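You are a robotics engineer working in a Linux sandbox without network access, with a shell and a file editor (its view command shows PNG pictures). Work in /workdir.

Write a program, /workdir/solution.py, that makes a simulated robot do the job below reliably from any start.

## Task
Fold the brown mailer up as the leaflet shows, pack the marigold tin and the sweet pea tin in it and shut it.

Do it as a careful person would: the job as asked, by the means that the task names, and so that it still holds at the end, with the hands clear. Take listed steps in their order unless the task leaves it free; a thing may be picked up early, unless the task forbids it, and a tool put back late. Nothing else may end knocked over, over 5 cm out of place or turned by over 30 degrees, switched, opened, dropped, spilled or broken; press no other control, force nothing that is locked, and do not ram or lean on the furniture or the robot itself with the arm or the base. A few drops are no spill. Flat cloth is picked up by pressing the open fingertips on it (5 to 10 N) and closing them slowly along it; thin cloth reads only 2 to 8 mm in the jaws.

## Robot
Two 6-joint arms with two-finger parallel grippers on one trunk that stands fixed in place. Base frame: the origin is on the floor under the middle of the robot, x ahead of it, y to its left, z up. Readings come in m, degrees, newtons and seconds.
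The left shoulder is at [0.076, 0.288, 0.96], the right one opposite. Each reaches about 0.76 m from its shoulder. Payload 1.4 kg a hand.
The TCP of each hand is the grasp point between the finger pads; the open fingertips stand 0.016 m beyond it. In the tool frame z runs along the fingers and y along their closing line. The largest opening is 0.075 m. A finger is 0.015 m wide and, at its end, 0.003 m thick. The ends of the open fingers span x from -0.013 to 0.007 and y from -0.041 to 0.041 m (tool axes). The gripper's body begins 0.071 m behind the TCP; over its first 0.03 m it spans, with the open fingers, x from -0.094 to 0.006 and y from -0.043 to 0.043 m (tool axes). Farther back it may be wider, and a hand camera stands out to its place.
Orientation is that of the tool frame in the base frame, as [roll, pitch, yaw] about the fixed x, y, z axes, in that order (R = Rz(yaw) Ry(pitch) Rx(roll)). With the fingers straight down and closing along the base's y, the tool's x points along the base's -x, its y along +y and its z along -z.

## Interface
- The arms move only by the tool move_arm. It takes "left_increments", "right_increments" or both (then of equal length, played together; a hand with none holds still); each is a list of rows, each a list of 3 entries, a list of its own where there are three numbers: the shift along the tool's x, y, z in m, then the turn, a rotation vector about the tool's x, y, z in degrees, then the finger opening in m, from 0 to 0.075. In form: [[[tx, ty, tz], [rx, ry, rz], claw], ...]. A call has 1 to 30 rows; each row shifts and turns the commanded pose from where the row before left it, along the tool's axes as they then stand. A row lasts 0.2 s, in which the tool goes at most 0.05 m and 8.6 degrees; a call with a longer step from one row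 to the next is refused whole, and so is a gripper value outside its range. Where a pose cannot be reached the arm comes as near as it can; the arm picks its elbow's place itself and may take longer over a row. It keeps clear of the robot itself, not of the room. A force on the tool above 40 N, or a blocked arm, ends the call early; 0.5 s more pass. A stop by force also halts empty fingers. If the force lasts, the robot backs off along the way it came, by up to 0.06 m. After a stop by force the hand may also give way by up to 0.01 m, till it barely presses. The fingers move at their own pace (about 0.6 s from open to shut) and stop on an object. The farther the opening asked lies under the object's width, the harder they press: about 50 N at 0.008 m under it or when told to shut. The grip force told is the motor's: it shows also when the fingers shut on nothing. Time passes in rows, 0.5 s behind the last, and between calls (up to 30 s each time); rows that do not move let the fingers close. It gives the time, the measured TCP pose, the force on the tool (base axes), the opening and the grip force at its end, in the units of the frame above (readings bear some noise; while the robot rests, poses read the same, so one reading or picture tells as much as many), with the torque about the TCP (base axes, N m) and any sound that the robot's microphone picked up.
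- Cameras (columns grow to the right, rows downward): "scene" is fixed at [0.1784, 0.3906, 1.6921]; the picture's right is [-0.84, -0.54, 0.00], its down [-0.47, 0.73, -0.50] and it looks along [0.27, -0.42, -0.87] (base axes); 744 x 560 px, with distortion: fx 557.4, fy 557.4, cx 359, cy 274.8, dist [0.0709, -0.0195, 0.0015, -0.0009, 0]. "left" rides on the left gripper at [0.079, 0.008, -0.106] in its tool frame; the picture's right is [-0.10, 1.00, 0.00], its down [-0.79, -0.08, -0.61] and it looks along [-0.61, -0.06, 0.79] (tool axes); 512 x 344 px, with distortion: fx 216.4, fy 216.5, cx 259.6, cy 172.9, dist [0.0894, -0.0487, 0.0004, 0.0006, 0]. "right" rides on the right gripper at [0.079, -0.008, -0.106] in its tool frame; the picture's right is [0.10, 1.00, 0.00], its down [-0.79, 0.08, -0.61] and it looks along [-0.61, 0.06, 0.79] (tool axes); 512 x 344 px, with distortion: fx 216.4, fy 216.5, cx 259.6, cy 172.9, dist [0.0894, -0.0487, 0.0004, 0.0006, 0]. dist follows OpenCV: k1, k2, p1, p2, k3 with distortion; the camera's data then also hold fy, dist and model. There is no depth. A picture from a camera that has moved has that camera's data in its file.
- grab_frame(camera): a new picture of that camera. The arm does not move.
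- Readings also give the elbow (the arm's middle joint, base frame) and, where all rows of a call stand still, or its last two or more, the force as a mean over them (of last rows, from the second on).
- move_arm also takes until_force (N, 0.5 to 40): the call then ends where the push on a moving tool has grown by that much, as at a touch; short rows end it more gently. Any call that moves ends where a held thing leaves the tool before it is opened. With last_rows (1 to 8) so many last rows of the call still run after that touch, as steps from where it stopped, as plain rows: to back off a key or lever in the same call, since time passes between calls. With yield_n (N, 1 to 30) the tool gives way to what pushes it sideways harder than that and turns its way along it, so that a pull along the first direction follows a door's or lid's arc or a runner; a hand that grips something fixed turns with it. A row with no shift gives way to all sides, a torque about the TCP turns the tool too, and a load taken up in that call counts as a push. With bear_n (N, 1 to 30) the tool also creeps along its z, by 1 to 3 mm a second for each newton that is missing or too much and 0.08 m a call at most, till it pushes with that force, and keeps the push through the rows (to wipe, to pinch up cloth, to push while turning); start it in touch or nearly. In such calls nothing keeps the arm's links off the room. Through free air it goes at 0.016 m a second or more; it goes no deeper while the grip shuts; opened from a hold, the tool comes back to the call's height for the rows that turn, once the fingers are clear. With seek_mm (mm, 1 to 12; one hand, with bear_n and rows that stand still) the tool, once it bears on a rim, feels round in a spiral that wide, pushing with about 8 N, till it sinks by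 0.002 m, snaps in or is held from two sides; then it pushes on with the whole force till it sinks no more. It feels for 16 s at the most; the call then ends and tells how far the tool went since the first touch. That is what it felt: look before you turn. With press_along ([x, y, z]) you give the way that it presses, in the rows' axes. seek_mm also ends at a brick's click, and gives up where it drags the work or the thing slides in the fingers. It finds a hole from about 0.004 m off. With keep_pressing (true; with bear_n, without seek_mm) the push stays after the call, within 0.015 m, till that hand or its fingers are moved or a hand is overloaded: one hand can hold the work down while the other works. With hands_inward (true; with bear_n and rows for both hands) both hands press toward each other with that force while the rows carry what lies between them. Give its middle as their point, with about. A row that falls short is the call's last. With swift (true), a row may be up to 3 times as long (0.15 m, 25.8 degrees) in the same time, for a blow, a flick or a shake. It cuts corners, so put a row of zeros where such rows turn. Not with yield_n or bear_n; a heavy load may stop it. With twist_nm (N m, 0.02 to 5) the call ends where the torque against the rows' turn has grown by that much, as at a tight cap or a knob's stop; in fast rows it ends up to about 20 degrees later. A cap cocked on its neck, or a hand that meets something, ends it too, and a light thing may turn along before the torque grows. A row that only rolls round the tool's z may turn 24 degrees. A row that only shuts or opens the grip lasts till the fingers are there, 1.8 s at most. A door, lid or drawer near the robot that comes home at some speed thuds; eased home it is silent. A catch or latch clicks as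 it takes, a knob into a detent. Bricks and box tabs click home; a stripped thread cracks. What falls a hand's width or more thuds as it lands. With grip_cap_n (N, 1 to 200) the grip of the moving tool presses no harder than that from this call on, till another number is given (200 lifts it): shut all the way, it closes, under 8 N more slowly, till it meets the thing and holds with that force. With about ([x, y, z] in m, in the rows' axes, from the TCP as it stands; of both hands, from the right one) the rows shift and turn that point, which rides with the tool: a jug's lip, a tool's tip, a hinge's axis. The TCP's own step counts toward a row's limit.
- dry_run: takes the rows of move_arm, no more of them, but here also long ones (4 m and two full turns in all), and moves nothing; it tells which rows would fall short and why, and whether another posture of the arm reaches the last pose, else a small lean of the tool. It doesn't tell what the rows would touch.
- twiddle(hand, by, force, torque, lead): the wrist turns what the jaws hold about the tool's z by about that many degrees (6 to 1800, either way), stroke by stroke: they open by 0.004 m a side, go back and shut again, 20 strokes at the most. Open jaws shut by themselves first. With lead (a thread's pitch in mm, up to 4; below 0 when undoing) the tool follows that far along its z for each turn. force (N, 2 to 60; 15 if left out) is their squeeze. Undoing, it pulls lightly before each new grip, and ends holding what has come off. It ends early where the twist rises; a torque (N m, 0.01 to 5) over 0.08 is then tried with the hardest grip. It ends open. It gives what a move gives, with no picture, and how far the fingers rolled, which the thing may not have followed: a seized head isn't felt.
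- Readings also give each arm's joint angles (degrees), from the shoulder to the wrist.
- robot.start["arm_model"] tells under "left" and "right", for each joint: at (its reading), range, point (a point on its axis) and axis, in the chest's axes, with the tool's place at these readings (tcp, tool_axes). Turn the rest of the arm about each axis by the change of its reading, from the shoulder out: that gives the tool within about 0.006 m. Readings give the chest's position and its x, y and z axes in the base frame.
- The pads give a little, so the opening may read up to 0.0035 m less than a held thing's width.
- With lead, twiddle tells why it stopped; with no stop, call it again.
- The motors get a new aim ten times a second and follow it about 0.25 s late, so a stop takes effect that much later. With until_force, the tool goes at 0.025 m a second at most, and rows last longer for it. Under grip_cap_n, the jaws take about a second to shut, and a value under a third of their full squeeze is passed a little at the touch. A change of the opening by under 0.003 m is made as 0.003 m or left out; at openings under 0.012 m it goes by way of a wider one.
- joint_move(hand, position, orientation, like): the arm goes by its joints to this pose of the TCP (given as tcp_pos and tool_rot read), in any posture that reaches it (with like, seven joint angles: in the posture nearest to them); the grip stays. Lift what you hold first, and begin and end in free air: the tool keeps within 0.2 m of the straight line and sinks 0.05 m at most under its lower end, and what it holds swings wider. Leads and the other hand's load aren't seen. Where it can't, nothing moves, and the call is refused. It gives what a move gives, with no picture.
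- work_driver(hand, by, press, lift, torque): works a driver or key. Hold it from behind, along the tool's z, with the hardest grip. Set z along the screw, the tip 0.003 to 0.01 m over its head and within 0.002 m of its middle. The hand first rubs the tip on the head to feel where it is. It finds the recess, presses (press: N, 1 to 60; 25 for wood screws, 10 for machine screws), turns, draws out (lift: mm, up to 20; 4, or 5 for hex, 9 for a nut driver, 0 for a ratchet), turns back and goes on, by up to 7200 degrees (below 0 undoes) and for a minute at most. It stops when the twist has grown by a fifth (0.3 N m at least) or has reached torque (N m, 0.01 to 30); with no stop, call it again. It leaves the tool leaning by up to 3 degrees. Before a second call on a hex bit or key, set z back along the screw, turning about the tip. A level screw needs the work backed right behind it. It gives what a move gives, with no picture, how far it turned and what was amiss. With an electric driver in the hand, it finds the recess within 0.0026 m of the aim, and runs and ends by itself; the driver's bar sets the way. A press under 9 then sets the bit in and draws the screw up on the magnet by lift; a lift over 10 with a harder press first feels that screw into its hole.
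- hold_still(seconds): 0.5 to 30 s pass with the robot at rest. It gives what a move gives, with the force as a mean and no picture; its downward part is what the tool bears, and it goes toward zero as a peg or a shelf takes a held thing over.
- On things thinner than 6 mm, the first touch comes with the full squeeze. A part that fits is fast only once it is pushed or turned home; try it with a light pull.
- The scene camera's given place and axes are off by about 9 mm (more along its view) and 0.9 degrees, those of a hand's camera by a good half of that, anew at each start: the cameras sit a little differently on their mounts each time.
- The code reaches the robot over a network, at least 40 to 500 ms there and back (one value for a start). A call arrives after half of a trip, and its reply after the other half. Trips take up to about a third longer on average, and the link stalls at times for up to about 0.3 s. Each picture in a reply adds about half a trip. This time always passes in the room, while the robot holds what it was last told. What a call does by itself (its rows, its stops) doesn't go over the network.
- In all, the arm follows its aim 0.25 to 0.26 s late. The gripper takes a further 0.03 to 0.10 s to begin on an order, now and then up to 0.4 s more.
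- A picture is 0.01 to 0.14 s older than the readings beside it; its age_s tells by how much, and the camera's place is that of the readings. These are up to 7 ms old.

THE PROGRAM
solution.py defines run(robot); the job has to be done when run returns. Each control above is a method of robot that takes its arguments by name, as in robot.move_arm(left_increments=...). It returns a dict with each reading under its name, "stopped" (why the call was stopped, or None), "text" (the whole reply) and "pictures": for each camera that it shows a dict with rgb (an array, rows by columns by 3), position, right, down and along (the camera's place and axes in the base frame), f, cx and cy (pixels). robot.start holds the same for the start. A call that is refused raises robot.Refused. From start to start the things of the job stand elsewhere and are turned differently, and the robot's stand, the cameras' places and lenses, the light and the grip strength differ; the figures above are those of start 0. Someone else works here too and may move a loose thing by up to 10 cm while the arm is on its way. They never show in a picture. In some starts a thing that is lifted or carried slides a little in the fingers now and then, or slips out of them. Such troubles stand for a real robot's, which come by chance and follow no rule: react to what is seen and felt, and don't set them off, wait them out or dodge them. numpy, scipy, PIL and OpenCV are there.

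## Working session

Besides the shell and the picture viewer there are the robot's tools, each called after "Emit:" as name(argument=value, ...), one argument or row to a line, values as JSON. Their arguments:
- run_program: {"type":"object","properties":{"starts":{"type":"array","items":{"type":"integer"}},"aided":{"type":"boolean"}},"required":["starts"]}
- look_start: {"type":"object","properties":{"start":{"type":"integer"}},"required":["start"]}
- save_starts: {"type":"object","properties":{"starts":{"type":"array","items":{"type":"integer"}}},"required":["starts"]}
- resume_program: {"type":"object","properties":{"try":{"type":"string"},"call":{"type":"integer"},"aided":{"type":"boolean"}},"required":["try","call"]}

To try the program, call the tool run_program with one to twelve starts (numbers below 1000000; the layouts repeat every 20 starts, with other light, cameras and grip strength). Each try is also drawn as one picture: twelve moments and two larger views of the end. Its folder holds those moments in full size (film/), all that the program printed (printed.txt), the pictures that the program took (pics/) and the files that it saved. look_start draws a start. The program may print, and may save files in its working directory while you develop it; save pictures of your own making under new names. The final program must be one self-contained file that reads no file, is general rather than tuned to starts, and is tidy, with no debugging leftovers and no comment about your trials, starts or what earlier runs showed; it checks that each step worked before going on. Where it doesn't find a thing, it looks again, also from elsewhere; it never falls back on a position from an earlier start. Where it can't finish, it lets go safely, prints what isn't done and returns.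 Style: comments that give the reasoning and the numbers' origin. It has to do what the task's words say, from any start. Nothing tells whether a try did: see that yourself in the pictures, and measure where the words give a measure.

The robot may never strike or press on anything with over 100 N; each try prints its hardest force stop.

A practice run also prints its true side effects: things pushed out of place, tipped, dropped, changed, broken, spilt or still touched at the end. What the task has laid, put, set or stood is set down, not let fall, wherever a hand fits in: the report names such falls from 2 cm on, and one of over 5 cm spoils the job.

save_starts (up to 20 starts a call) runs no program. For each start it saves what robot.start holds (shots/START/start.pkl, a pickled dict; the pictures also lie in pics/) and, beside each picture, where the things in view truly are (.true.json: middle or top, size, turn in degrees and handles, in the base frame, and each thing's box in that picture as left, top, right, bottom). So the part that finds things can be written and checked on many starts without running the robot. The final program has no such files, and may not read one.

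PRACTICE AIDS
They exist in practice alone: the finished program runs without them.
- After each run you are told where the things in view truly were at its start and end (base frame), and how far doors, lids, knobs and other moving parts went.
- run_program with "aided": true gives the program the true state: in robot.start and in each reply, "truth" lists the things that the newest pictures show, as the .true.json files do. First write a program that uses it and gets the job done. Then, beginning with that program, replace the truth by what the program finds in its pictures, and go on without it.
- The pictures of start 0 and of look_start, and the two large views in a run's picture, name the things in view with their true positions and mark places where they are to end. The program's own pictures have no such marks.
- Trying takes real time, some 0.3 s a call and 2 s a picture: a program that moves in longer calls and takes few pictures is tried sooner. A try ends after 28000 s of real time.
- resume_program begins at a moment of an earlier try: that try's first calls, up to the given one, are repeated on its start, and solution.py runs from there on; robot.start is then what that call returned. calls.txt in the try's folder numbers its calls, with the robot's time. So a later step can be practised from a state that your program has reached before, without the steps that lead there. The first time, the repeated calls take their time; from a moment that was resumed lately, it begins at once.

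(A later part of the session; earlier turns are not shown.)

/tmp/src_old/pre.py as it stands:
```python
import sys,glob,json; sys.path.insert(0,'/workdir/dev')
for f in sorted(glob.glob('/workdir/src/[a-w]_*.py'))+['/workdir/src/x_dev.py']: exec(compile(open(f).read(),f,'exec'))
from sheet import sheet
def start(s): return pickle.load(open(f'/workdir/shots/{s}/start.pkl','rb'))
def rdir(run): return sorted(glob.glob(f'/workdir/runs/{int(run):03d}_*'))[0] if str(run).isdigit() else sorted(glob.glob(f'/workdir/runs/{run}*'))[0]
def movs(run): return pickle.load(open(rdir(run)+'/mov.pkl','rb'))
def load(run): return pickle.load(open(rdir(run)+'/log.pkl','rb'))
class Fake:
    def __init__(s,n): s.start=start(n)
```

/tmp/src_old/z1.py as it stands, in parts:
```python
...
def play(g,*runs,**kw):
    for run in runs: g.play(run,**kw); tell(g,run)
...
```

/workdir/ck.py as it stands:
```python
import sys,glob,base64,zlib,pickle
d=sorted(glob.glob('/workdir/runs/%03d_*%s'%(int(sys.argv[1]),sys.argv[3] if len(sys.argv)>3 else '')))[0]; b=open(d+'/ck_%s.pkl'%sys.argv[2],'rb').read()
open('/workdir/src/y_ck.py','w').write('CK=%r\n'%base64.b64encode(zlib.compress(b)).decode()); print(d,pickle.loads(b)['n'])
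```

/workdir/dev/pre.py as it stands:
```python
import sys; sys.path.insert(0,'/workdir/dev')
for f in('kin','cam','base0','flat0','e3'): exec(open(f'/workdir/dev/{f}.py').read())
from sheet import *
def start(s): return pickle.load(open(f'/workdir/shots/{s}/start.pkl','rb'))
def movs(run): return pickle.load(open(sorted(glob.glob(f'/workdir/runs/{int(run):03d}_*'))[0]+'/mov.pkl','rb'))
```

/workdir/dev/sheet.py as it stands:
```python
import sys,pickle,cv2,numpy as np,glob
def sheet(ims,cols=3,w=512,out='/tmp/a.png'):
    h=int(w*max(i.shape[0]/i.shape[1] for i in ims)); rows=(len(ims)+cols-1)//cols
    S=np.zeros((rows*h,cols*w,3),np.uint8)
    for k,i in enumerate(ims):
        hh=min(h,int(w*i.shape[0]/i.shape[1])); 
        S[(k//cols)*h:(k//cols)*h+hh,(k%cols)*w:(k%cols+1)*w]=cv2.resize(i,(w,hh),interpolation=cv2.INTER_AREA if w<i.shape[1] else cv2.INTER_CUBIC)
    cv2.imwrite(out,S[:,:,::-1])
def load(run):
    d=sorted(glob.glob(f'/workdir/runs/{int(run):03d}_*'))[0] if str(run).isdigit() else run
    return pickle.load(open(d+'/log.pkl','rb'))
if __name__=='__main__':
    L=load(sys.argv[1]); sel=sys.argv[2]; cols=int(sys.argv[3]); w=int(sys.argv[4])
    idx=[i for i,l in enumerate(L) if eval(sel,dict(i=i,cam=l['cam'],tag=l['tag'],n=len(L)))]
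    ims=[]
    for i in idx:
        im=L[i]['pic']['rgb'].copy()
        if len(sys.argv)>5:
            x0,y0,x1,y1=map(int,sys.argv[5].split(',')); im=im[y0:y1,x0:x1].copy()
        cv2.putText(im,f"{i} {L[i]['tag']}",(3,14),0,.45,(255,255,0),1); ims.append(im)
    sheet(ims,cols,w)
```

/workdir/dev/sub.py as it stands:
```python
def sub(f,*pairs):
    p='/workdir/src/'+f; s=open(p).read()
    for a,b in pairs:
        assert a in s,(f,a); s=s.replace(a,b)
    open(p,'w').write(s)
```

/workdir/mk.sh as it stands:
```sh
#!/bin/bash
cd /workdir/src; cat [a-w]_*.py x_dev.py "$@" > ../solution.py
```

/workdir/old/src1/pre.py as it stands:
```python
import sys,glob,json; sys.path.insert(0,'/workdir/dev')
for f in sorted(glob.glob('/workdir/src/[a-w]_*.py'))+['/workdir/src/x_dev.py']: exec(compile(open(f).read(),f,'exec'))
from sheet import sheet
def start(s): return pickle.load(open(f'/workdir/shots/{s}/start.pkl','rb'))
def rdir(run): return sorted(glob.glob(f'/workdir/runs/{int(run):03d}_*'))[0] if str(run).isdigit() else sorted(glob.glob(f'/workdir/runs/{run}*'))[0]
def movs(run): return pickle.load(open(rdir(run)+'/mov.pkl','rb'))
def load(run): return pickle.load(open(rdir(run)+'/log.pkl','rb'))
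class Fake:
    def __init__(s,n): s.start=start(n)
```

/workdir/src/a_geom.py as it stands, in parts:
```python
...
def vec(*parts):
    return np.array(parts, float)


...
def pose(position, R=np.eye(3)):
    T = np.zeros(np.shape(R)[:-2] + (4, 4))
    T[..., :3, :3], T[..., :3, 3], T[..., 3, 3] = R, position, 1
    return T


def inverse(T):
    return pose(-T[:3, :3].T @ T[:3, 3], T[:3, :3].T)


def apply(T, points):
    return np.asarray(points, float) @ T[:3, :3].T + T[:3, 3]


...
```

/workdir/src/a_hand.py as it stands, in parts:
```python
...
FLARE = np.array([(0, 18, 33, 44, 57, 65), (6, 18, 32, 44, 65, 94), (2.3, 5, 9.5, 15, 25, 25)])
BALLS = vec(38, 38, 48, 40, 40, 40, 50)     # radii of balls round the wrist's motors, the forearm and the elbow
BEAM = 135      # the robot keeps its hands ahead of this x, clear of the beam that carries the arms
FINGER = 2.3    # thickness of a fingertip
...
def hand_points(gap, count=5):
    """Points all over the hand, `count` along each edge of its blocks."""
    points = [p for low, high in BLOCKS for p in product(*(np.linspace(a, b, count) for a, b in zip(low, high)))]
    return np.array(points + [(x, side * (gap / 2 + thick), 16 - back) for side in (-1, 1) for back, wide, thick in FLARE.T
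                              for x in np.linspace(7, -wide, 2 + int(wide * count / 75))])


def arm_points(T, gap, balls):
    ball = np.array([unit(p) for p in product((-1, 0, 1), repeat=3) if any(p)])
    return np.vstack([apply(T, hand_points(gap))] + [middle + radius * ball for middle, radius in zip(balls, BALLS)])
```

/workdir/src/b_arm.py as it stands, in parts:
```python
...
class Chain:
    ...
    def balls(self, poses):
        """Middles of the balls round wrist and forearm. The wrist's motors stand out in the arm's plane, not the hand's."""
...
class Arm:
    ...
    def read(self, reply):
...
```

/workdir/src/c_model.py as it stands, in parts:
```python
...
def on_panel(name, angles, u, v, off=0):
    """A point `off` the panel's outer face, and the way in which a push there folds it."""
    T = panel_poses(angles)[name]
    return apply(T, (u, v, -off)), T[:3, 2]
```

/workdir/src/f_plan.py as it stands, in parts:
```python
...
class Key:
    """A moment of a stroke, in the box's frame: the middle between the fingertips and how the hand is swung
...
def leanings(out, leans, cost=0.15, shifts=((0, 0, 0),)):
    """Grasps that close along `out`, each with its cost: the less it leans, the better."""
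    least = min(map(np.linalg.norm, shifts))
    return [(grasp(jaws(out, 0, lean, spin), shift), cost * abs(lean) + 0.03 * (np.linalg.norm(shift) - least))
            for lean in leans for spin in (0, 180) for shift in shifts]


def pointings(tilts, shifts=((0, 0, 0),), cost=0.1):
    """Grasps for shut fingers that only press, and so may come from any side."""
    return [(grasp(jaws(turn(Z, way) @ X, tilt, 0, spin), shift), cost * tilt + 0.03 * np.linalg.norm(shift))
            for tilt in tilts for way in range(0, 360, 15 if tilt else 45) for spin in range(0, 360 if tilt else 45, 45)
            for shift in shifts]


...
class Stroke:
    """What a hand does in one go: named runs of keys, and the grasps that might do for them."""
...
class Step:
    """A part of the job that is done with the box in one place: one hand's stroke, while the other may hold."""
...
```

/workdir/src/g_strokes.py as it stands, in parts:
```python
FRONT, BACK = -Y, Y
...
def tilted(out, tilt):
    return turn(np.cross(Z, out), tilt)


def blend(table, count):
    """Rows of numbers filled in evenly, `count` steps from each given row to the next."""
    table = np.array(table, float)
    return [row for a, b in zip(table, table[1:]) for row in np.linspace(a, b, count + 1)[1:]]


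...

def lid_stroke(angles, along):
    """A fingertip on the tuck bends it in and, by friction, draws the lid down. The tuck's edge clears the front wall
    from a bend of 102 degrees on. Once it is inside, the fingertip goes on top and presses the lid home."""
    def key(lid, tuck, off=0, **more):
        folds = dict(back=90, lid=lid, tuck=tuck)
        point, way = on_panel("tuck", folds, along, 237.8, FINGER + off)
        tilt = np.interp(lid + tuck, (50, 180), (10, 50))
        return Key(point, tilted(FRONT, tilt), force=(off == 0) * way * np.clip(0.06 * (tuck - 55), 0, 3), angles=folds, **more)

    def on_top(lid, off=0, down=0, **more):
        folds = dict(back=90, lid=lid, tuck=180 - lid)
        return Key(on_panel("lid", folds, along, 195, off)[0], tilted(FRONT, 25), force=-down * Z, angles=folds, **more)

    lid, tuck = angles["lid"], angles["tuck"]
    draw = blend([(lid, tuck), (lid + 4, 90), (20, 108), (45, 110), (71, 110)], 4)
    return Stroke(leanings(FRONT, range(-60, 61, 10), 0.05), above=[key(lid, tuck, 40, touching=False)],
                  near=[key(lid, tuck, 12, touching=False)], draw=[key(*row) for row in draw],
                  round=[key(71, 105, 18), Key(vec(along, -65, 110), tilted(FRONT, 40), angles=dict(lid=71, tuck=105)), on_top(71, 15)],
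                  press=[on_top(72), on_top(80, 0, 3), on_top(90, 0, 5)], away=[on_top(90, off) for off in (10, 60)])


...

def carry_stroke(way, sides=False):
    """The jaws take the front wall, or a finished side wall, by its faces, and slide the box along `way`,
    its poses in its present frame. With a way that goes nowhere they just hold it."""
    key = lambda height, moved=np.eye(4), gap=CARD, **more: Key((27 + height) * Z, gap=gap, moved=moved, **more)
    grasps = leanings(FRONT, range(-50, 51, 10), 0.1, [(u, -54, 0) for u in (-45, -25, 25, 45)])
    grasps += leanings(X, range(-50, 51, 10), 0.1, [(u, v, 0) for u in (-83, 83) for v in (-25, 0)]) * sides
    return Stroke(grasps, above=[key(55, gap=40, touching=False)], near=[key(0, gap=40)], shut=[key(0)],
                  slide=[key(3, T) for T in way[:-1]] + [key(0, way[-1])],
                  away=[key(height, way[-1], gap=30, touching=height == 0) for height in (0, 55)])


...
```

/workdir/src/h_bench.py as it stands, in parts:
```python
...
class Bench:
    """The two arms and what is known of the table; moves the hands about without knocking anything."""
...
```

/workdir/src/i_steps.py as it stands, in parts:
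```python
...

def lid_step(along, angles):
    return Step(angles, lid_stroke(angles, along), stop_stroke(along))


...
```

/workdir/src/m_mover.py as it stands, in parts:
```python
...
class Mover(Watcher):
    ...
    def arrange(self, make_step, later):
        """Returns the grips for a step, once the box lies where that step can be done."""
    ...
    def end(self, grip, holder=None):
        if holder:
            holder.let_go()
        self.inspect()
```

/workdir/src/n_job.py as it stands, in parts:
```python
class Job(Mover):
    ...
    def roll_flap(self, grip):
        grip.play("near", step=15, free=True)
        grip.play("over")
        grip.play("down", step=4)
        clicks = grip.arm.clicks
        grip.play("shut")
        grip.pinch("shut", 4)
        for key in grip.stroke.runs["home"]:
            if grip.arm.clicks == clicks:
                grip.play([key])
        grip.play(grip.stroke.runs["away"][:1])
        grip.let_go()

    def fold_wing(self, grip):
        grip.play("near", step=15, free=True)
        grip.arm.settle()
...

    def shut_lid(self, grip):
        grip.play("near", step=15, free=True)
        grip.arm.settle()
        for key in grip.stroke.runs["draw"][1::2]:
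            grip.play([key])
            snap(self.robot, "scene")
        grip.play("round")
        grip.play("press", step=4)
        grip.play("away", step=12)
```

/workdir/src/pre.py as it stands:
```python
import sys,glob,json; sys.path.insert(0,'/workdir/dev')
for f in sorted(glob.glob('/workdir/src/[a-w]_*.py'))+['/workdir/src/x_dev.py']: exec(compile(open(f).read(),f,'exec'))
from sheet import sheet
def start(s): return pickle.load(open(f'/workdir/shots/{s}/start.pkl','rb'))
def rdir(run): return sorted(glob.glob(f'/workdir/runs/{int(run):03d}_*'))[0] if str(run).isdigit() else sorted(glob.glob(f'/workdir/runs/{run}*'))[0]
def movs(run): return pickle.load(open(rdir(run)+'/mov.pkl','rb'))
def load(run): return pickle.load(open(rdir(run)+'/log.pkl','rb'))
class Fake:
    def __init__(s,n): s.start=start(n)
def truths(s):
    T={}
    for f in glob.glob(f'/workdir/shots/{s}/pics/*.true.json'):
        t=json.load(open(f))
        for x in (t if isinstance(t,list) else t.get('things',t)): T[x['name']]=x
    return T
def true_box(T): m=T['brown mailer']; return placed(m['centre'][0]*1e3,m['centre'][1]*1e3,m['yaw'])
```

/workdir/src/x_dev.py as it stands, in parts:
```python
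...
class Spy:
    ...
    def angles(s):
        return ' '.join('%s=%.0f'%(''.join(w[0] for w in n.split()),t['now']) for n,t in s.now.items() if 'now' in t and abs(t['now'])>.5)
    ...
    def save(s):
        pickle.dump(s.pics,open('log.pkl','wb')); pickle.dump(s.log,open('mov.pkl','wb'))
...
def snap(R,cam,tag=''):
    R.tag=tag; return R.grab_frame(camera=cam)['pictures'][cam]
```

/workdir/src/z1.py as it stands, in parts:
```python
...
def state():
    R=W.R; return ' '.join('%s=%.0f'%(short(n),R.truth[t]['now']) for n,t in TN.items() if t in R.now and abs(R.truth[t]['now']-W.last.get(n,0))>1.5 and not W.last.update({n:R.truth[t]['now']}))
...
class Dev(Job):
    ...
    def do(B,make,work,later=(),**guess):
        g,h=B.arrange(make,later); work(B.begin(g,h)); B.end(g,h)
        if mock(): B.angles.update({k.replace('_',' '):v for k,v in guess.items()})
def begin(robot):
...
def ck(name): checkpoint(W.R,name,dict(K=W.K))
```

View /tmp/a.png

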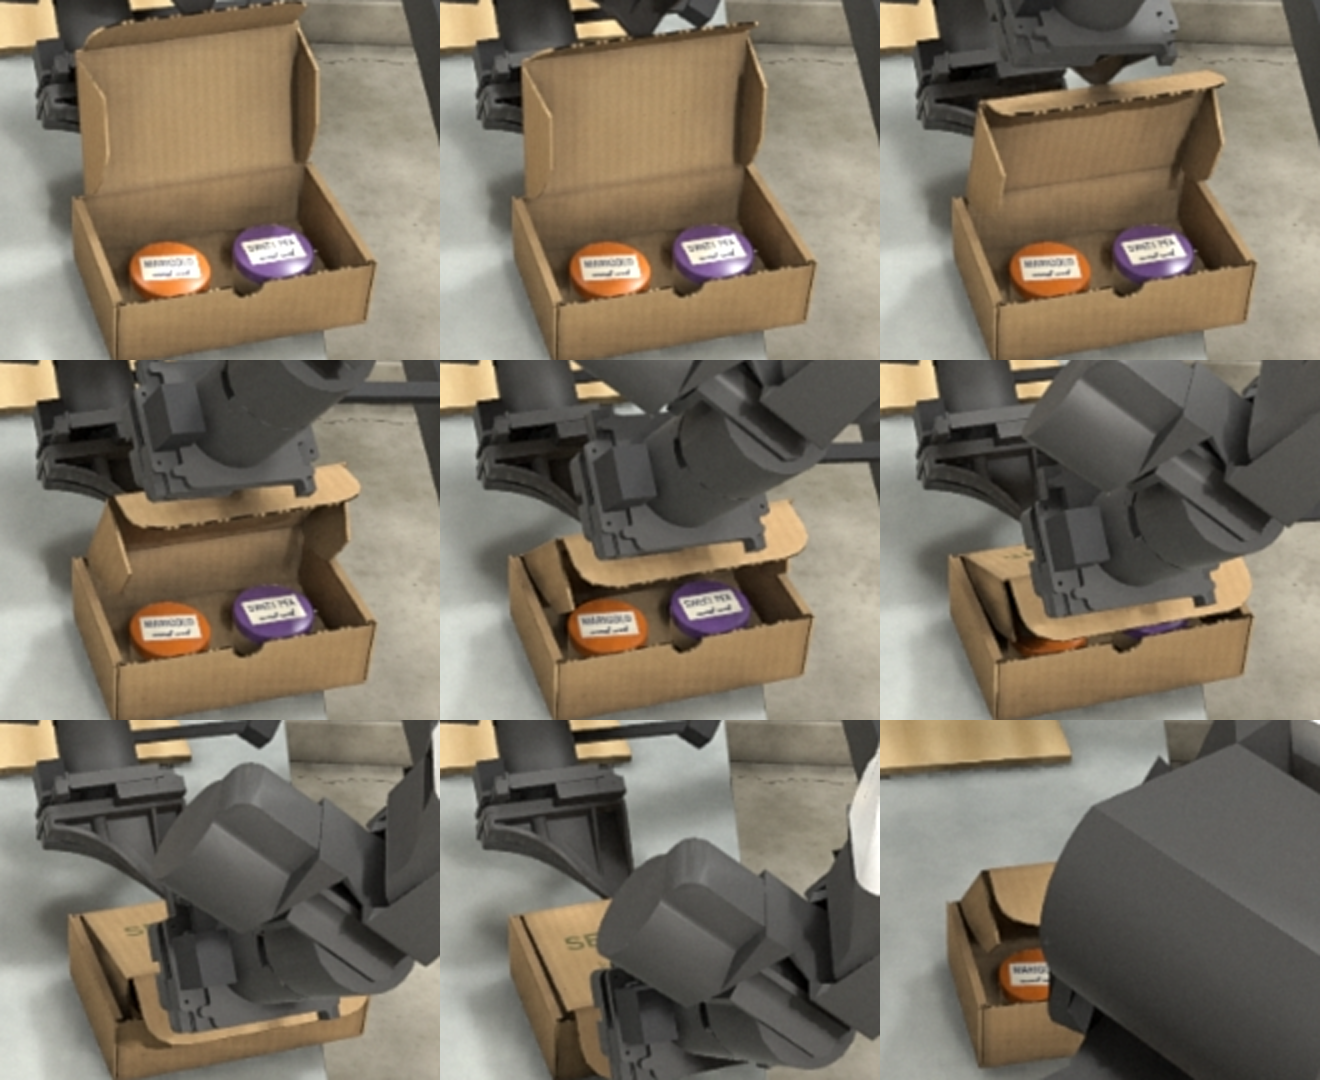

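```bash
cd /workdir/src; cat > /tmp/e.py <<'E'
exec(open('/workdir/dev/sub.py').read())
sub('g_strokes.py',('''    from a bend of 102 degrees on. Once it is inside, the fingertip goes on top and presses the lid home."""''',
'''    from a bend of 102 degrees on. Once it is inside, the fingertip goes on top and presses the lid home.

    At first the lid has to give way much faster than the tuck, or the fingertip would slip toward the crease.
    """'''),
('along, 237.8, FINGER + off)','along, 209.8 + 34, FINGER + off)'),('(50, 180), (10, 50))','(30, 180), (-5, 50))'),
('blend([(lid, tuck), (lid + 4, 90), (20, 108), (45, 110), (71, 110)], 4)','blend([(lid, tuck), (lid + 40, tuck + 16), (max(lid + 45, 32), 85), (44, 112), (70, 112)], 4)'))
sub('n_job.py',('''            grip.play([key])
            snap(self.robot, "scene")
        grip.play("round")
        grip.play("press", step=4)
''','''            grip.play([key])
            snap(self.robot, "scene"); print({k:round(v) for k,v in key.angles.items()},state())
        for key in grip.stroke.runs["round"]+grip.stroke.runs["press"]:
            grip.play([key],step=4)
            snap(self.robot, "scene"); print(state())
'''))
E
python3 /tmp/e.py; cat > t3.py <<'E'
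def run(robot):
    R,B,L,Rt=begin(robot)
    try:
        for n in('marigold tin','sweet pea tin'): B.things.pop(n)
        g,h=B.arrange(lambda:lid_step(0,B.angles),[]); ck('turned'); B.begin(g,h); B.shut_lid(g); B.end(g,h); ck('shut')
    finally: R.save()
E
cd ..; python3 ck.py 65 packed; ./mk.sh y_ck.py z1.py t3.py; time python3 mock.py | tail -3 | cut -c1-600
```

```text
/workdir/runs/065_start17 497
mock ok ['right up [-0.0, -0.64, 0.77] x [0.0, -0.8, -0.6] at [83. -0.  3.]', 'box [375. -30.  30.] ', 'CK turned 510', 'left up [0.0, 0.82, 0.57] x [-1.0, 0.0, 0.0] at [0. 2. 3.]', 'right up [-0.34, -0.0, 0.94] x [-0.9, -0.0, -0.3] at [-0.  0.  2.]', "{'back': 90, 'lid': -3, 'tuck': 57} ", "{'back': 90, 'lid': 17, 'tuck': 65} ", "{'back': 90, 'lid': 24, 'tuck': 75} ", "{'back': 90, 'lid': 32, 'tuck': 85} ", "{'back': 90, 'lid': 38, 'tuck': 98} ", "{'back': 90, 'lid': 44, 'tuck': 112} ", "{'back': 90, 'lid': 57, 'tuck': 112} ", "{'back': 90, 'lid': 70, 'tuck': 112} ", 'box [375. -30.  30.] ', 
real	0m5.506s
user	0m6.522s
sys	0m0.209s
```

Emit:
resume_program(
  try="065_start17",
  call=497,
  aided=true,
)

```text
start 17: the program crashed; ended at 1139 s after 19 calls; force stops 0; side effects: none; picture: runs/066_start17/film.png
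truly, at the start (base frame, m): brown mailer middle [0.356, 0.076, 0.741], turned -77.0 degrees; marigold tin middle [0.4, -0.254, 0.764], turned -82.0 degrees; brown mailer inside top [0.36, 0.076, 0.742], turned -77.0 degrees; sweet pea tin middle [0.49, -0.235, 0.764], turned -74.0 degrees; brown mailer front wall middle [0.279, 0.058, 0.741], turned to 0.0 degrees (shut 90.0, open 0.0); brown mailer left front ear middle [0.256, 0.162, 0.741], turned to -0.0 degrees (shut 90.0, open 0.0); brown mailer left outer wall middle [0.331, 0.185, 0.741], turned to -0.0 degrees (shut 90.0, open 0.0); brown mailer left wall top middle [0.324, 0.212, 0.741], turned to 0.0 degrees (shut 90.0, open 0.0); brown mailer back wall middle [0.434, 0.094, 0.741], turned to -0.0 degrees (shut 90.0, open 0.0); brown mailer left back ear middle [0.408, 0.197, 0.741], turned to 0.0 degrees (shut 90.0, open 0.0); brown mailer right front ear middle [0.304, -0.046, 0.741], turned to -0.0 degrees (shut 90.0, open 0.0); brown mailer right outer wall middle [0.381, -0.034, 0.741], turned to -0.0 degrees (shut 90.0, open 0.0); brown mailer left inner wall middle [0.318, 0.239, 0.741], turned to 0.0 degrees (shut 90.0, open 0.0); seed tin board middle [0.445, -0.244, 0.745], turned -78.0 degrees; brown mailer right wall top middle [0.388, -0.061, 0.741], turned to 0.0 degrees (shut 90.0, open 0.0); brown mailer right back ear middle [0.456, -0.011, 0.741], turned to 0.0 degrees (shut 90.0, open 0.0)
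truly, at the end (base frame, m): brown mailer middle [0.37, -0.016, 0.741], turned 32.0 degrees; marigold tin middle [0.343, -0.037, 0.755], turned 23.0 degrees; brown mailer inside top [0.368, -0.012, 0.742], turned 32.0 degrees; sweet pea tin middle [0.401, 0.003, 0.755], turned 32.0 degrees; brown mailer back wall middle [0.341, 0.03, 0.767], turned to 89.3 degrees (shut 90.0, open 0.0); brown mailer lid middle [0.33, 0.048, 0.841], turned to -22.3 degrees (shut 90.0, open 0.0); brown mailer tuck flap middle [0.325, 0.056, 0.91], turned to 49.1 degrees (shut 90.0, open 0.0); brown mailer right lid wing middle [0.403, 0.074, 0.85], turned to 96.3 degrees (shut 90.0, open 0.0); brown mailer left back ear middle [0.283, -0.034, 0.766], turned to 89.5 degrees (shut 90.0, open 0.0); brown mailer left lid wing middle [0.276, -0.006, 0.85], turned to 98.8 degrees (shut 90.0, open 0.0); brown mailer right wall top middle [0.441, 0.029, 0.793], turned to 87.7 degrees (shut 90.0, open 0.0); brown mailer right inner wall middle [0.439, 0.028, 0.768], turned to 92.8 degrees (shut 90.0, open 0.0); brown mailer left wall top middle [0.299, -0.06, 0.793], turned to 88.4 degrees (shut 90.0, open 0.0); brown mailer right outer wall middle [0.443, 0.03, 0.767], turned to 89.5 degrees (shut 90.0, open 0.0); brown mailer left outer wall middle [0.297, -0.061, 0.767], turned to 89.5 degrees (shut 90.0, open 0.0); brown mailer front wall middle [0.399, -0.061, 0.767], turned to 89.8 degrees (shut 90.0, open 0.0)
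truly, parts that move: brown mailer front wall turns from 90 (shut) to 0 (open) degrees: 0 at the start, 0 to 89.8 on the way, 89.8 at the end; brown mailer left front ear turns from 90 (shut) to 0 (open) degrees: -0 at the start, -0 to -0 on the way, -0 at the end; brown mailer left outer wall turns from 90 (shut) to 0 (open) degrees: -0 at the start, -0 to 89.5 on the way, 89.5 at the end; brown mailer left wall top turns from 90 (shut) to 0 (open) degrees: 0 at the start, 0 to 88.4 on the way, 88.4 at the end; brown mailer back wall turns from 90 (shut) to 0 (open) degrees: -0 at the start, -0 to 89.3 on the way, 89.3 at the end; brown mailer left back ear turns from 90 (shut) to 0 (open) degrees: 0 at the start, 0 to 89.5 on the way, 89.5 at the end; brown mailer right front ear turns from 90 (shut) to 0 (open) degrees: -0 at the start, -0 to 89.5 on the way, 89.5 at the end; brown mailer right outer wall turns from 90 (shut) to 0 (open) degrees: -0 at the start, -0 to 89.7 on the way, 89.5 at the end
right up [-0.0, -0.64, 0.77] x [0.0, -0.8, -0.6] at [83. -0.  3.]
501 . lag [ 2. -1. -2.] g30.5/0 F [ 0. -1.  3.]   
503 slide lag [ 3.  5. -1.] g6.0/22 F [ 0. -3.  1.]  [151. -17. 106.] 1
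504 . lag [2. 6. 1.] g30.0/0 F [ 2. -6.  1.]  [151. -17. 106.] 
box [368.2 -29.7  29.7] 
CK turned 510
left up [0.0, 0.82, 0.57] x [-1.0, 0.0, 0.0] at [0. 2. 3.]
515 press lag [-1.  3. -2.] g0.0/40 F [-0.  2.  2.]   
right up [-0.34, -0.0, 0.94] x [-0.9, -0.0, -0.3] at [-0.  0.  2.]
Traceback (most recent call last):
  File "solution.py", line 1531, in run
    g,h=B.arrange(lambda:lid_step(0,B.angles),[]); ck('turned'); B.begin(g,h); B.shut_lid(g); B.end(g,h); ck('shut')
                                                                 ~~~~~~~^^^^^
  File "solution.py", line 1332, in begin
    grip.come()
    ~~~~~~~~~^^
  File "solution.py", line 1501, in come_
    def come_(g): R=g.G[:3,:3]; print(g.arm.hand,'up',np.round(-R[:,2],2).tolist(),'x',np.round(R[:,0],1).tolist(),'at',np.round(apply(g.G,16*Z))); _come(g)
                                                                                                                                                    ~~~~~^^^
  File "solution.py", line 1077, in come
    self.bench.travel(self.arm, self.poses([first])[0], 0 if self.pinching else first.gap)
    ~~~~~~~~~~~~~~~~~^^^^^^^^^^^^^^^^^^^^^^^^^^^^^^^^^^^^^^^^^^^^^^^^^^^^^^^^^^^^^^^^^^^^^
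  File "solution.py", line 1174, in travel
    arm.move([P for a, b in legs for P in arm.between(a, b)] + [T], opening, step=45, swing=8, free=True)
    ~~~~~~~~^^^^^^^^^^^^^^^^^^^^^^^^^^^^^^^^^^^^^^^^^^^^^^^^^^^^^^^^^^^^^^^^^^^^^^^^^^^^^^^^^^^^^^^^^^^^^
  File "solution.py", line 302, in move
    self.send(orders, options, min(45, 1.3 * step))
    ~~~~~~~~~^^^^^^^^^^^^^^^^^^^^^^^^^^^^^^^^^^^^^^
  File "solution.py", line 345, in send
    raise Trouble(f"the {self.hand} arm stopped: {halt}")
<run_path>.Trouble: the right arm stopped: row 29 (row 29: the arm would meet the other arm; short by 0.016 m and 2.0 degrees)
```

```bash
cd /workdir; cat > /tmp/q.py <<'E'
exec(open('/workdir/src/pre.py').read())
B=Bench(Fake(17)); A=B.arms
def told(r,h): return pose(1000*np.array(r[h+'_tcp_pos']),Rotation.from_euler('xyz',r[h+'_tool_rot'],degrees=True).as_matrix())
def dist(TL,TR,gl,gr):
    PL,PR=arm_points(TL,gl,A['left'].chain.balls(TL)),arm_points(TR,gr,A['right'].chain.balls(TR))
    D=cdist(PL,PR); i,j=np.unravel_index(D.argmin(),D.shape)
    return round(D.min()),np.round(apply(inverse(TL),PL[i])),np.round(apply(inverse(TR),PR[j]))
for run in range(45,67):
    try: M=movs(run)
    except Exception: continue
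    out=[]
    for m in M:
        r=m['r']
        if 'left_tcp_pos' not in r: continue
        d=dist(told(r,'left'),told(r,'right'),r['left_opening']*1e3,r['right_opening']*1e3)
        bad=[v for k,v in r.items() if 'other arm' in str(v)]
        if bad: print(run,m['n'],'BAD',d,bad, dist(m['cmd']['left'],m['cmd']['right'],0,0))
        else: out.append((d[0],m['n'],d[1:]))
    if out: print(run,min(out,key=lambda o:o[0]))
E
python3 /tmp/q.py
```

```text
45 (242, 111, (array([ -74., -105., -169.]), array([-94.,  58., -49.])))
46 (243, 106, (array([ -77., -104., -169.]), array([-94.,  60., -49.])))
47 (12, 168, (array([-69., -43., -71.]), array([-51.,  25., -41.])))
48 (11, 220, (array([ -30.,  -50., -236.]), array([ -89.,  100., -162.])))
49 (10, 181, (array([-69., -43., -71.]), array([-51.,  25., -41.])))
50 (13, 216, (array([-94., -22., -78.]), array([  7.,  43., -71.])))
51 (74, 216, (array([ 97.,  23., -90.]), array([  73.,   23., -122.])))
52 (26, 217, (array([ -6., -40.,  16.]), array([-94.,  22., -71.])))
53 (22, 234, (array([ 97., -23., -90.]), array([-94., -25., -49.])))
54 (27, 237, (array([ 97., -12., -98.]), array([-94., -25., -49.])))
55 (20, 254, (array([ 97., -23., -90.]), array([-22.,  44., -41.])))
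56 (21, 308, (array([ -62.,  -36., -127.]), array([ -90.,   96., -150.])))
57 (32, 315, (array([ -87.,  -51., -167.]), array([ -90.,   95., -150.])))
58 (33, 318, (array([ -87.,  -51., -167.]), array([ -90.,   95., -150.])))
59 (37, 319, (array([ -87.,  -51., -167.]), array([ -90.,   95., -150.])))
60 (36, 319, (array([ -87.,  -51., -167.]), array([ -90.,   95., -150.])))
61 (15, 328, (array([-44., -43., -78.]), array([ 7.,  2., 16.])))
62 (46, 320, (array([ -87.,  -49., -167.]), array([ -90.,   95., -150.])))
63 (44, 366, (array([ 7., 37., 16.]), array([-94., -43., -71.])))
64 (11, 444, (array([-122.,   80., -151.]), array([-6., 22., 16.])))
65 (45, 515, (array([  7., -25., -41.]), array([  -3.,   97., -196.])))
66 516 BAD (43, array([   1., -220., -369.]), array([ -95.,   67., -150.])) ['row 29 (row 29: the arm would meet the other arm; short by 0.016 m and 2.0 degrees)'] (36, array([ -37.,  -78., -158.]), array([-6.,  2., 16.]))
66 (294, 498, (array([ 170., -137., -207.]), array([-110.,   73., -192.])))
```

```bash
cd /workdir; cat > /tmp/q.py <<'E'
exec(open('/workdir/src/pre.py').read())
B=Bench(Fake(17)); A=B.arms
def told(r,h): return pose(1000*np.array(r[h+'_tcp_pos']),Rotation.from_euler('xyz',r[h+'_tool_rot'],degrees=True).as_matrix())
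best=np.full((7,8),999.)
for run in range(45,67):
    try: M=movs(run)
    except Exception: continue
    for m in M:
        r=m['r']
        if 'left_tcp_pos' not in r: continue
        T={h:told(r,h) for h in A}; b={h:A[h].chain.balls(T[h]) for h in A}; H={h:apply(T[h],hand_points(0)) for h in A}
        D=np.minimum(np.c_[cdist(b['left'],b['right']),cdist(b['left'],H['right']).min(1)],np.c_[cdist(b['right'],b['left']),cdist(b['right'],H['left']).min(1)])
        if any('other arm' in str(v) for v in r.values()): print(np.round(D)); print(b, r['left_elbow'],r['right_elbow'])
        else: best=np.minimum(best,D)
print(np.round(best))
E
python3 /tmp/q.py; ls runs/066*/film | tail -3
```

```text
[[287. 266. 279. 226. 180. 147. 137. 108.]
 [266. 271. 285. 230. 180. 142. 125.  95.]
 [279. 285. 348. 298. 252. 216. 195. 128.]
 [226. 230. 298. 326. 287. 258. 243. 118.]
 [180. 180. 252. 287. 330. 307. 296.  99.]
 [147. 142. 216. 258. 307. 361. 353. 104.]
 [137. 125. 195. 243. 296. 353. 412. 122.]]
{'left': array([[ 335.4,  170.9,  911.4],
       [ 355.3,  161.5,  936. ],
       [ 258.3,  207. ,  927. ],
       [ 247.9,  211.9,  989.1],
       [ 237.5,  216.8, 1051.1],
       [ 227.1,  221.6, 1113.1],
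       [ 216.7,  226.5, 1175.1]]), 'right': array([[ 281.8,  106.3, 1185.7],
       [ 296.2,  132.7, 1199.4],
       [ 247.5,   43.5, 1234.3],
       [ 217.7,  -11.2, 1224.2],
       [ 187.9,  -65.8, 1214. ],
       [ 158.1, -120.4, 1203.9],
       [ 128.2, -175. , 1193.7]])} [0.2171, 0.226, 1.1751] [0.1277, -0.175, 1.1939]
[[122.  90. 121. 140. 175. 200. 236.  76.]
 [ 90.  97.  94. 116. 155. 201. 237.  57.]
 [121.  94. 192. 191. 206. 234. 252.  90.]
 [140. 116. 191. 242. 248. 262. 275.  81.]
 [175. 155. 206. 248. 288. 300. 310. 103.]
 [200. 201. 234. 262. 300. 330. 352. 126.]
 [236. 237. 252. 275. 310. 352. 374. 159.]]
09_1121s.png
10_1139s.png
11_1139s.png
```

```bash
cd /workdir/src; sed -i 's/BALLS = vec(38, 38, 48, 40, 40, 40, 50) /BALLS = vec(38, 38, 48, 50, 65, 80, 100)/' a_hand.py; cd ..; ./mk.sh y_ck.py z1.py t3.py; time python3 mock.py | tail -3 | cut -c1-400
```

```text
mock ok ['right up [-0.0, -0.64, 0.77] x [0.0, -0.8, -0.6] at [83. -0.  3.]', 'box [375. -30.  30.] ', 'CK turned 510', 'left up [0.0, 0.82, 0.57] x [-1.0, 0.0, 0.0] at [0. 2. 3.]', 'right up [-0.34, -0.0, 0.94] x [-0.9, -0.0, -0.3] at [-0.  0.  2.]', "{'back': 90, 'lid': -3, 'tuck': 57} ", "{'back': 90, 'lid': 17, 'tuck': 65} ", "{'back': 90, 'lid': 24, 'tuck': 75} ", "{'back': 90, 'lid': 32, 'tu
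real	0m6.657s
user	0m7.782s
sys	0m0.169s
```

```bash
cd /workdir; python3 ck.py 66 turned; ./mk.sh y_ck.py z1.py t3.py; python3 mock.py | tail -3 | cut -c1-400
```

```text
/workdir/runs/066_start17 510
mock ok ['CK turned 510', 'left up [0.0, 0.82, 0.57] x [-1.0, 0.0, 0.0] at [0. 2. 3.]', 'right up [-0.34, -0.0, 0.94] x [-0.9, -0.0, -0.3] at [-0.  0.  2.]', "{'back': 90, 'lid': -2, 'tuck': 57} ", "{'back': 90, 'lid': 18, 'tuck': 65} ", "{'back': 90, 'lid': 25, 'tuck': 75} ", "{'back': 90, 'lid': 32, 'tuck': 85} ", "{'back': 90, 'lid': 38, 'tuck': 98} ", "{'back': 90, 'lid': 44, 'tuck': 112} ", "
```

Emit:
resume_program(
  try="066_start17",
  call=510,
  aided=true,
)

```text
start 17: the program crashed; ended at 1139 s after 6 calls; force stops 0; side effects: none; picture: runs/067_start17/film.png
truly, at the start (base frame, m): brown mailer middle [0.356, 0.076, 0.741], turned -77.0 degrees; marigold tin middle [0.4, -0.254, 0.764], turned -82.0 degrees; brown mailer inside top [0.36, 0.076, 0.742], turned -77.0 degrees; sweet pea tin middle [0.49, -0.235, 0.764], turned -74.0 degrees; brown mailer front wall middle [0.279, 0.058, 0.741], turned to 0.0 degrees (shut 90.0, open 0.0); brown mailer left front ear middle [0.256, 0.162, 0.741], turned to -0.0 degrees (shut 90.0, open 0.0); brown mailer left outer wall middle [0.331, 0.185, 0.741], turned to -0.0 degrees (shut 90.0, open 0.0); brown mailer left wall top middle [0.324, 0.212, 0.741], turned to 0.0 degrees (shut 90.0, open 0.0); brown mailer back wall middle [0.434, 0.094, 0.741], turned to -0.0 degrees (shut 90.0, open 0.0); brown mailer left back ear middle [0.408, 0.197, 0.741], turned to 0.0 degrees (shut 90.0, open 0.0); brown mailer right front ear middle [0.304, -0.046, 0.741], turned to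 -0.0 degrees (shut 90.0, open 0.0); brown mailer right outer wall middle [0.381, -0.034, 0.741], turned to -0.0 degrees (shut 90.0, open 0.0); brown mailer left inner wall middle [0.318, 0.239, 0.741], turned to 0.0 degrees (shut 90.0, open 0.0); seed tin board middle [0.445, -0.244, 0.745], turned -78.0 degrees; brown mailer right wall top middle [0.388, -0.061, 0.741], turned to 0.0 degrees (shut 90.0, open 0.0); brown mailer right back ear middle [0.456, -0.011, 0.741], turned to 0.0 degrees (shut 90.0, open 0.0)
truly, at the end (base frame, m): brown mailer middle [0.37, -0.016, 0.741], turned 32.0 degrees; marigold tin middle [0.343, -0.037, 0.755], turned 23.0 degrees; brown mailer inside top [0.368, -0.012, 0.742], turned 32.0 degrees; sweet pea tin middle [0.401, 0.003, 0.755], turned 32.0 degrees; brown mailer back wall middle [0.341, 0.03, 0.767], turned to 89.3 degrees (shut 90.0, open 0.0); brown mailer tuck flap middle [0.325, 0.056, 0.91], turned to 49.1 degrees (shut 90.0, open 0.0); brown mailer lid middle [0.33, 0.048, 0.841], turned to -22.3 degrees (shut 90.0, open 0.0); brown mailer left back ear middle [0.283, -0.034, 0.766], turned to 89.5 degrees (shut 90.0, open 0.0); brown mailer right lid wing middle [0.403, 0.074, 0.85], turned to 96.3 degrees (shut 90.0, open 0.0); brown mailer left lid wing middle [0.276, -0.006, 0.85], turned to 98.8 degrees (shut 90.0, open 0.0); brown mailer right wall top middle [0.441, 0.029, 0.793], turned to 87.7 degrees (shut 90.0, open 0.0); brown mailer right inner wall middle [0.439, 0.028, 0.768], turned to 92.8 degrees (shut 90.0, open 0.0); brown mailer left wall top middle [0.299, -0.06, 0.793], turned to 88.4 degrees (shut 90.0, open 0.0); brown mailer right outer wall middle [0.443, 0.03, 0.767], turned to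 89.5 degrees (shut 90.0, open 0.0); brown mailer left outer wall middle [0.297, -0.061, 0.767], turned to 89.5 degrees (shut 90.0, open 0.0); brown mailer front wall middle [0.399, -0.061, 0.767], turned to 89.8 degrees (shut 90.0, open 0.0)
truly, parts that move: brown mailer front wall turns from 90 (shut) to 0 (open) degrees: 0 at the start, 0 to 89.8 on the way, 89.8 at the end; brown mailer left front ear turns from 90 (shut) to 0 (open) degrees: -0 at the start, -0 to -0 on the way, -0 at the end; brown mailer left outer wall turns from 90 (shut) to 0 (open) degrees: -0 at the start, -0 to 89.5 on the way, 89.5 at the end; brown mailer left wall top turns from 90 (shut) to 0 (open) degrees: 0 at the start, 0 to 88.4 on the way, 88.4 at the end; brown mailer back wall turns from 90 (shut) to 0 (open) degrees: -0 at the start, -0 to 89.3 on the way, 89.3 at the end; brown mailer left back ear turns from 90 (shut) to 0 (open) degrees: 0 at the start, 0 to 89.5 on the way, 89.5 at the end; brown mailer right front ear turns from 90 (shut) to 0 (open) degrees: -0 at the start, -0 to -0 on the way, -0 at the end; brown mailer right outer wall turns from 90 (shut) to 0 (open) degrees: -0 at the start, -0 to 89.5 on the way, 89.5 at the end
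CK turned 510
left up [0.0, 0.82, 0.57] x [-1.0, 0.0, 0.0] at [0. 2. 3.]
515 press lag [-1.  3. -0.] g0.0/41 F [ 1.  2. -1.]   
right up [-0.34, -0.0, 0.94] x [-0.9, -0.0, -0.3] at [-0.  0.  2.]
Traceback (most recent call last):
  File "solution.py", line 1531, in run
    g,h=B.arrange(lambda:lid_step(0,B.angles),[]); ck('turned'); B.begin(g,h); B.shut_lid(g); B.end(g,h); ck('shut')
                                                                 ~~~~~~~^^^^^
  File "solution.py", line 1332, in begin
    grip.come()
    ~~~~~~~~~^^
  File "solution.py", line 1501, in come_
    def come_(g): R=g.G[:3,:3]; print(g.arm.hand,'up',np.round(-R[:,2],2).tolist(),'x',np.round(R[:,0],1).tolist(),'at',np.round(apply(g.G,16*Z))); _come(g)
                                                                                                                                                    ~~~~~^^^
  File "solution.py", line 1077, in come
    self.bench.travel(self.arm, self.poses([first])[0], 0 if self.pinching else first.gap)
    ~~~~~~~~~~~~~~~~~^^^^^^^^^^^^^^^^^^^^^^^^^^^^^^^^^^^^^^^^^^^^^^^^^^^^^^^^^^^^^^^^^^^^^
  File "solution.py", line 1174, in travel
    arm.move([P for a, b in legs for P in arm.between(a, b)] + [T], opening, step=45, swing=8, free=True)
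    ~~~~~~~~^^^^^^^^^^^^^^^^^^^^^^^^^^^^^^^^^^^^^^^^^^^^^^^^^^^^^^^^^^^^^^^^^^^^^^^^^^^^^^^^^^^^^^^^^^^^^
  File "solution.py", line 302, in move
    self.send(orders, options, min(45, 1.3 * step))
    ~~~~~~~~~^^^^^^^^^^^^^^^^^^^^^^^^^^^^^^^^^^^^^^
  File "solution.py", line 345, in send
    raise Trouble(f"the {self.hand} arm stopped: {halt}")
<run_path>.Trouble: the right arm stopped: row 26 (row 26: the arm would meet the other arm; short by 0.017 m and 1.0 degrees)
```

```bash
cd /workdir; cat > /tmp/q.py <<'E'
exec(open('/workdir/src/pre.py').read())
B=Bench(Fake(17)); A=B.arms
def told(r,h): return pose(1000*np.array(r[h+'_tcp_pos']),Rotation.from_euler('xyz',r[h+'_tool_rot'],degrees=True).as_matrix())
for run in (66,67):
  for m in movs(run)[-2:]:
    r=m['r']; T={h:told(r,h) for h in A}; b={h:A[h].chain.balls(T[h]) for h in A}; H={h:apply(T[h],hand_points(0)) for h in A}
    D=np.c_[cdist(b['left'],b['right']),cdist(b['left'],H['right']).min(1)]
    print(r['right_tcp_pos'],r['right_tool_rot'],r['right_joint angles'],r['left_elbow'],'aim',m['aim']['right']); print(np.round(D[3:,[0,1,2,7]]).tolist()); k=cdist(b['left'][-2:],H['right']).min(0).argmin(); print(hand_points(0)[k],H['right'][k])
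E
python3 /tmp/q.py
```

```text
[0.3177, -0.5244, 0.9538] [179.6, 2.9, 161.6] [-39.2, 22.2, 0.0, 83.5, 71.7, 88.6, -20.7] [0.217, 0.2269, 1.1749] aim [-38.9  22.3  83.2  71.4  88.7 -19.5]
[[801.0, 826.0, 781.0, 685.0], [799.0, 825.0, 773.0, 688.0], [803.0, 829.0, 771.0, 694.0], [811.0, 837.0, 773.0, 705.0]]
[  97.   23. -122.] [ 226.9 -470.9 1070.9]
[0.292, 0.0932, 0.9991] [178.2, 27.3, -150.7] [61.4, 27.6, 0.0, 67.0, 60.9, 102.6, 28.9] [0.2171, 0.226, 1.1751] aim [ 61.3  33.3  66.1  62.  102.6  28.2]
[[226.0, 230.0, 298.0, 118.0], [180.0, 180.0, 252.0, 99.0], [147.0, 142.0, 216.0, 104.0], [137.0, 125.0, 195.0, 122.0]]
[-68.8  43.  -93.5] [ 287.8  136.7 1114.9]
[0.3176, -0.5246, 0.9539] [179.6, 2.9, 161.6] [-39.2, 22.2, 0.0, 83.5, 71.7, 88.6, -20.7] [0.218, 0.2261, 1.1739] aim [-38.9  22.3  83.2  71.4  88.7 -19.5]
[[801.0, 826.0, 782.0, 686.0], [800.0, 825.0, 774.0, 688.0], [803.0, 828.0, 771.0, 694.0], [811.0, 836.0, 773.0, 705.0]]
[  97.   23. -122.] [ 226.8 -471.1 1071. ]
[0.3065, 0.0813, 0.9589] [-178.4, 22.0, -150.5] [59.0, 32.6, 0.0, 67.3, 61.5, 102.1, 27.8] [0.218, 0.2261, 1.1739] aim [ 61.3  33.3  66.1  62.  102.6  28.2]
[[195.0, 197.0, 265.0, 109.0], [157.0, 156.0, 224.0, 106.0], [140.0, 134.0, 194.0, 121.0], [149.0, 139.0, 182.0, 128.0]]
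[ -62.   36. -153.] [ 287.2  116.6 1123. ]
```

View /workdir/runs/067_start17/film/11_1139s.png

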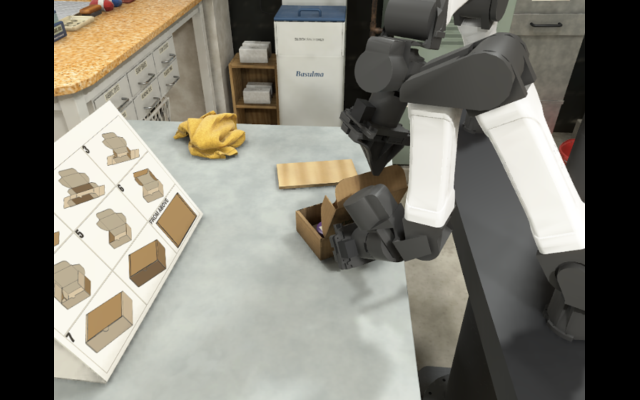

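```bash
cd /workdir/src; python3 - <<'E'
exec(open('/workdir/dev/sub.py').read())
sub('a_hand.py',('BALLS = vec(38, 38, 48, 50, 65, 80, 100)     # radii of balls round the wrist\'s motors, the forearm and the elbow','''# Radii of balls round the wrist's motors and up the forearm to the elbow, where the robot keeps its arms well apart.
BALLS = vec(38, 38, 48, 55, 90, 118, 128)'''))
E
cd ..; ./mk.sh y_ck.py z1.py t3.py; python3 mock.py | tail -3 | cut -c1-400
```

```text
mock ok ['CK turned 510', 'left up [0.0, 0.82, 0.57] x [-1.0, 0.0, 0.0] at [0. 2. 3.]', 'right up [-0.34, -0.0, 0.94] x [-0.9, -0.0, -0.3] at [-0.  0.  2.]', "{'back': 90, 'lid': -2, 'tuck': 57} ", "{'back': 90, 'lid': 18, 'tuck': 65} ", "{'back': 90, 'lid': 25, 'tuck': 75} ", "{'back': 90, 'lid': 32, 'tuck': 85} ", "{'back': 90, 'lid': 38, 'tuck': 98} ", "{'back': 90, 'lid': 44, 'tuck': 112} ", "Traceback (most recent call last):
  File "<stdin>", line 2, in <module>
  File "<string>", line 4, in sub
AssertionError: ('a_hand.py', "BALLS = vec(38, 38, 48, 50, 65, 80, 100)     # radii of balls round the wrist's motors, the forearm and the elbow")
```

```bash
cd /workdir/src; grep -n BALLS a_hand.py | head -2; sed -i "s/^BALLS = .*/# Radii of balls round the wrist's motors and up the forearm to the elbow, where the robot keeps its arms well apart.\nBALLS = vec(38, 38, 48, 55, 90, 118, 128)/" a_hand.py
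cd ..; ./mk.sh y_ck.py z1.py t3.py; python3 mock.py | tail -3 | cut -c1-400
```

```text
7:BALLS = vec(38, 38, 48, 50, 65, 80, 100)    # radii of balls round the wrist's motors, the forearm and the elbow
35:    return (np.minimum(nearest, balls[:, 2] - table) - BALLS).min()
mock ok ['right up [-0.0, -0.0, 1.0] x [-1.0, -0.0, 0.0] at [-25. -54.   0.]', 'box [425. -30.  45.] ', 'CK turned 522', 'left up [-0.21, 0.79, 0.57] x [-1.0, -0.3, 0.0] at [-0.  2.  3.]', 'right up [-0.5, -0.0, 0.87] x [-0.9, -0.0, -0.5] at [-0.  0.  3.]', "{'back': 90, 'lid': -2, 'tuck': 57} ", "{'back': 90, 'lid': 18, 'tuck': 65} ", "{'back': 90, 'lid': 25, 'tuck': 75} ", "{'back': 90, 'lid': 3
```

```bash
cd /workdir/src; cat > /tmp/e.py <<'E'
exec(open('/workdir/dev/sub.py').read())
s=open('g_strokes.py').read()
i=s.index('def lid_stroke'); j=s.index('def carry_stroke')
s=s[:i]+'''def tuck_key(lid, tuck, off=0, **more):
    """A fingertip on the tuck's outer face, or `off` it."""
    folds = dict(back=90, lid=lid, tuck=tuck)
    point, way = on_panel("tuck", folds, 0, 209.8 + 34, FINGER + off)
    swing = tilted(FRONT, np.interp(lid + tuck, (30, 180), (-5, 50)))
    return Key(point, swing, force=(off == 0) * way * np.clip(0.05 * (tuck - 55), 0, 3), angles=folds, **more)


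def lid_grasps():
    return leanings(FRONT, range(-50, 51, 10), 0.05)


def lower_stroke(angles):
    """Folds the lid half down, so that it springs back to about 25 degrees and leaves room for a hand behind it."""
    lid, tuck = angles["lid"], angles["tuck"]
    return Stroke(lid_grasps(), above=[tuck_key(lid, tuck, 40, touching=False)], near=[tuck_key(lid, tuck, 12, touching=False)],
                  draw=[tuck_key(*row) for row in blend([(lid, tuck), (58, tuck + 12)], 10)],
                  away=[tuck_key(a, tuck, off) for a, off in ((50, 2), (38, 2), (25, 4), (25, 45))])


def lid_stroke(angles):
    """A fingertip on the tuck bends it in and, by friction, draws the lid down. The tuck's edge clears the front wall
    from a bend of 102 degrees on. Once it is inside, the fingertip goes on top and presses the lid home.

    At first the lid has to give way faster than the tuck, or the fingertip would slip toward the crease.
    """
    def on_top(lid, off=0, down=0):
        folds = dict(back=90, lid=lid, tuck=180 - lid)
        return Key(on_panel("lid", folds, 0, 195, off)[0], tilted(FRONT, 25), force=-down * Z, angles=folds)

    lid, tuck = angles["lid"], angles["tuck"]
    low = min(lid + 22, 53)
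    draw = blend([(lid, tuck), (low, tuck + 13), (low + 3, 85), (low + 4, 112), (70, 112)], 4)
    return Stroke(lid_grasps(), above=[tuck_key(lid, tuck, 40, touching=False)], near=[tuck_key(lid, tuck, 12, touching=False)],
                  draw=[tuck_key(*row) for row in draw],
                  round=[tuck_key(70, 105, 18), Key(vec(0, -65, 112), tilted(FRONT, 40), angles=dict(lid=70, tuck=105)), on_top(70, 15)],
                  press=[on_top(72), on_top(80, 0, 3), on_top(90, 0, 5)], away=[on_top(90, off) for off in (0, 10, 60)])


def stop_stroke():
    """Shut fingertips stand against the back wall, so that the box cannot slide away from a push on the tuck."""
    key = lambda off, height, **more: Key(vec(0, 54.3 + off, height), **more)
    clear = [key(15, 35, touching=False), key(30, 70, touching=False)]
    return Stroke(pointings(range(11, 67, 11)), above=clear[1:], near=clear[:1], press=[key(3, 35)], away=clear)


'''+s[j:]
open('g_strokes.py','w').write(s)
sub('i_steps.py',('''def lid_step(along, angles):
    return Step(angles, lid_stroke(angles, along), stop_stroke(along))''','''def lower_step(angles):
    return Step(angles, lower_stroke(angles))


def lid_step(angles):
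    return Step(angles, lid_stroke(angles), stop_stroke())'''))
sub('n_job.py',('''    def shut_lid(self''','''    def lower_lid(self, grip):
        grip.play("near", step=15, free=True)
        grip.play("draw")
        grip.play("away")

    def shut_lid(self'''))
E
python3 /tmp/e.py; cat > t3.py <<'E'
def run(robot):
    R,B,L,Rt=begin(robot)
    try:
        for n in('marigold tin','sweet pea tin'): B.things.pop(n)
        B.do(lambda:lower_step(B.angles),B.lower_lid,lid=25); ck('lowered')
        B.do(lambda:lid_step(B.angles),B.shut_lid); ck('shut')
    finally: R.save()
E
cd ..; python3 ck.py 65 packed; ./mk.sh y_ck.py z1.py t3.py; time python3 mock.py | tail -3 | cut -c1-600
```

```text
/workdir/runs/065_start17 497
CK lowered 507

[('run', "B.do(lambda:lid_step(B.angles),B.shut_lid); ck('shut')"), ('do', 'g,h=B.arrange(make,later); work(B.begin(g,h)); B.end(g,h)')] Trouble('no hand can slide the box')
real	0m4.848s
user	0m5.945s
sys	0m0.150s
```

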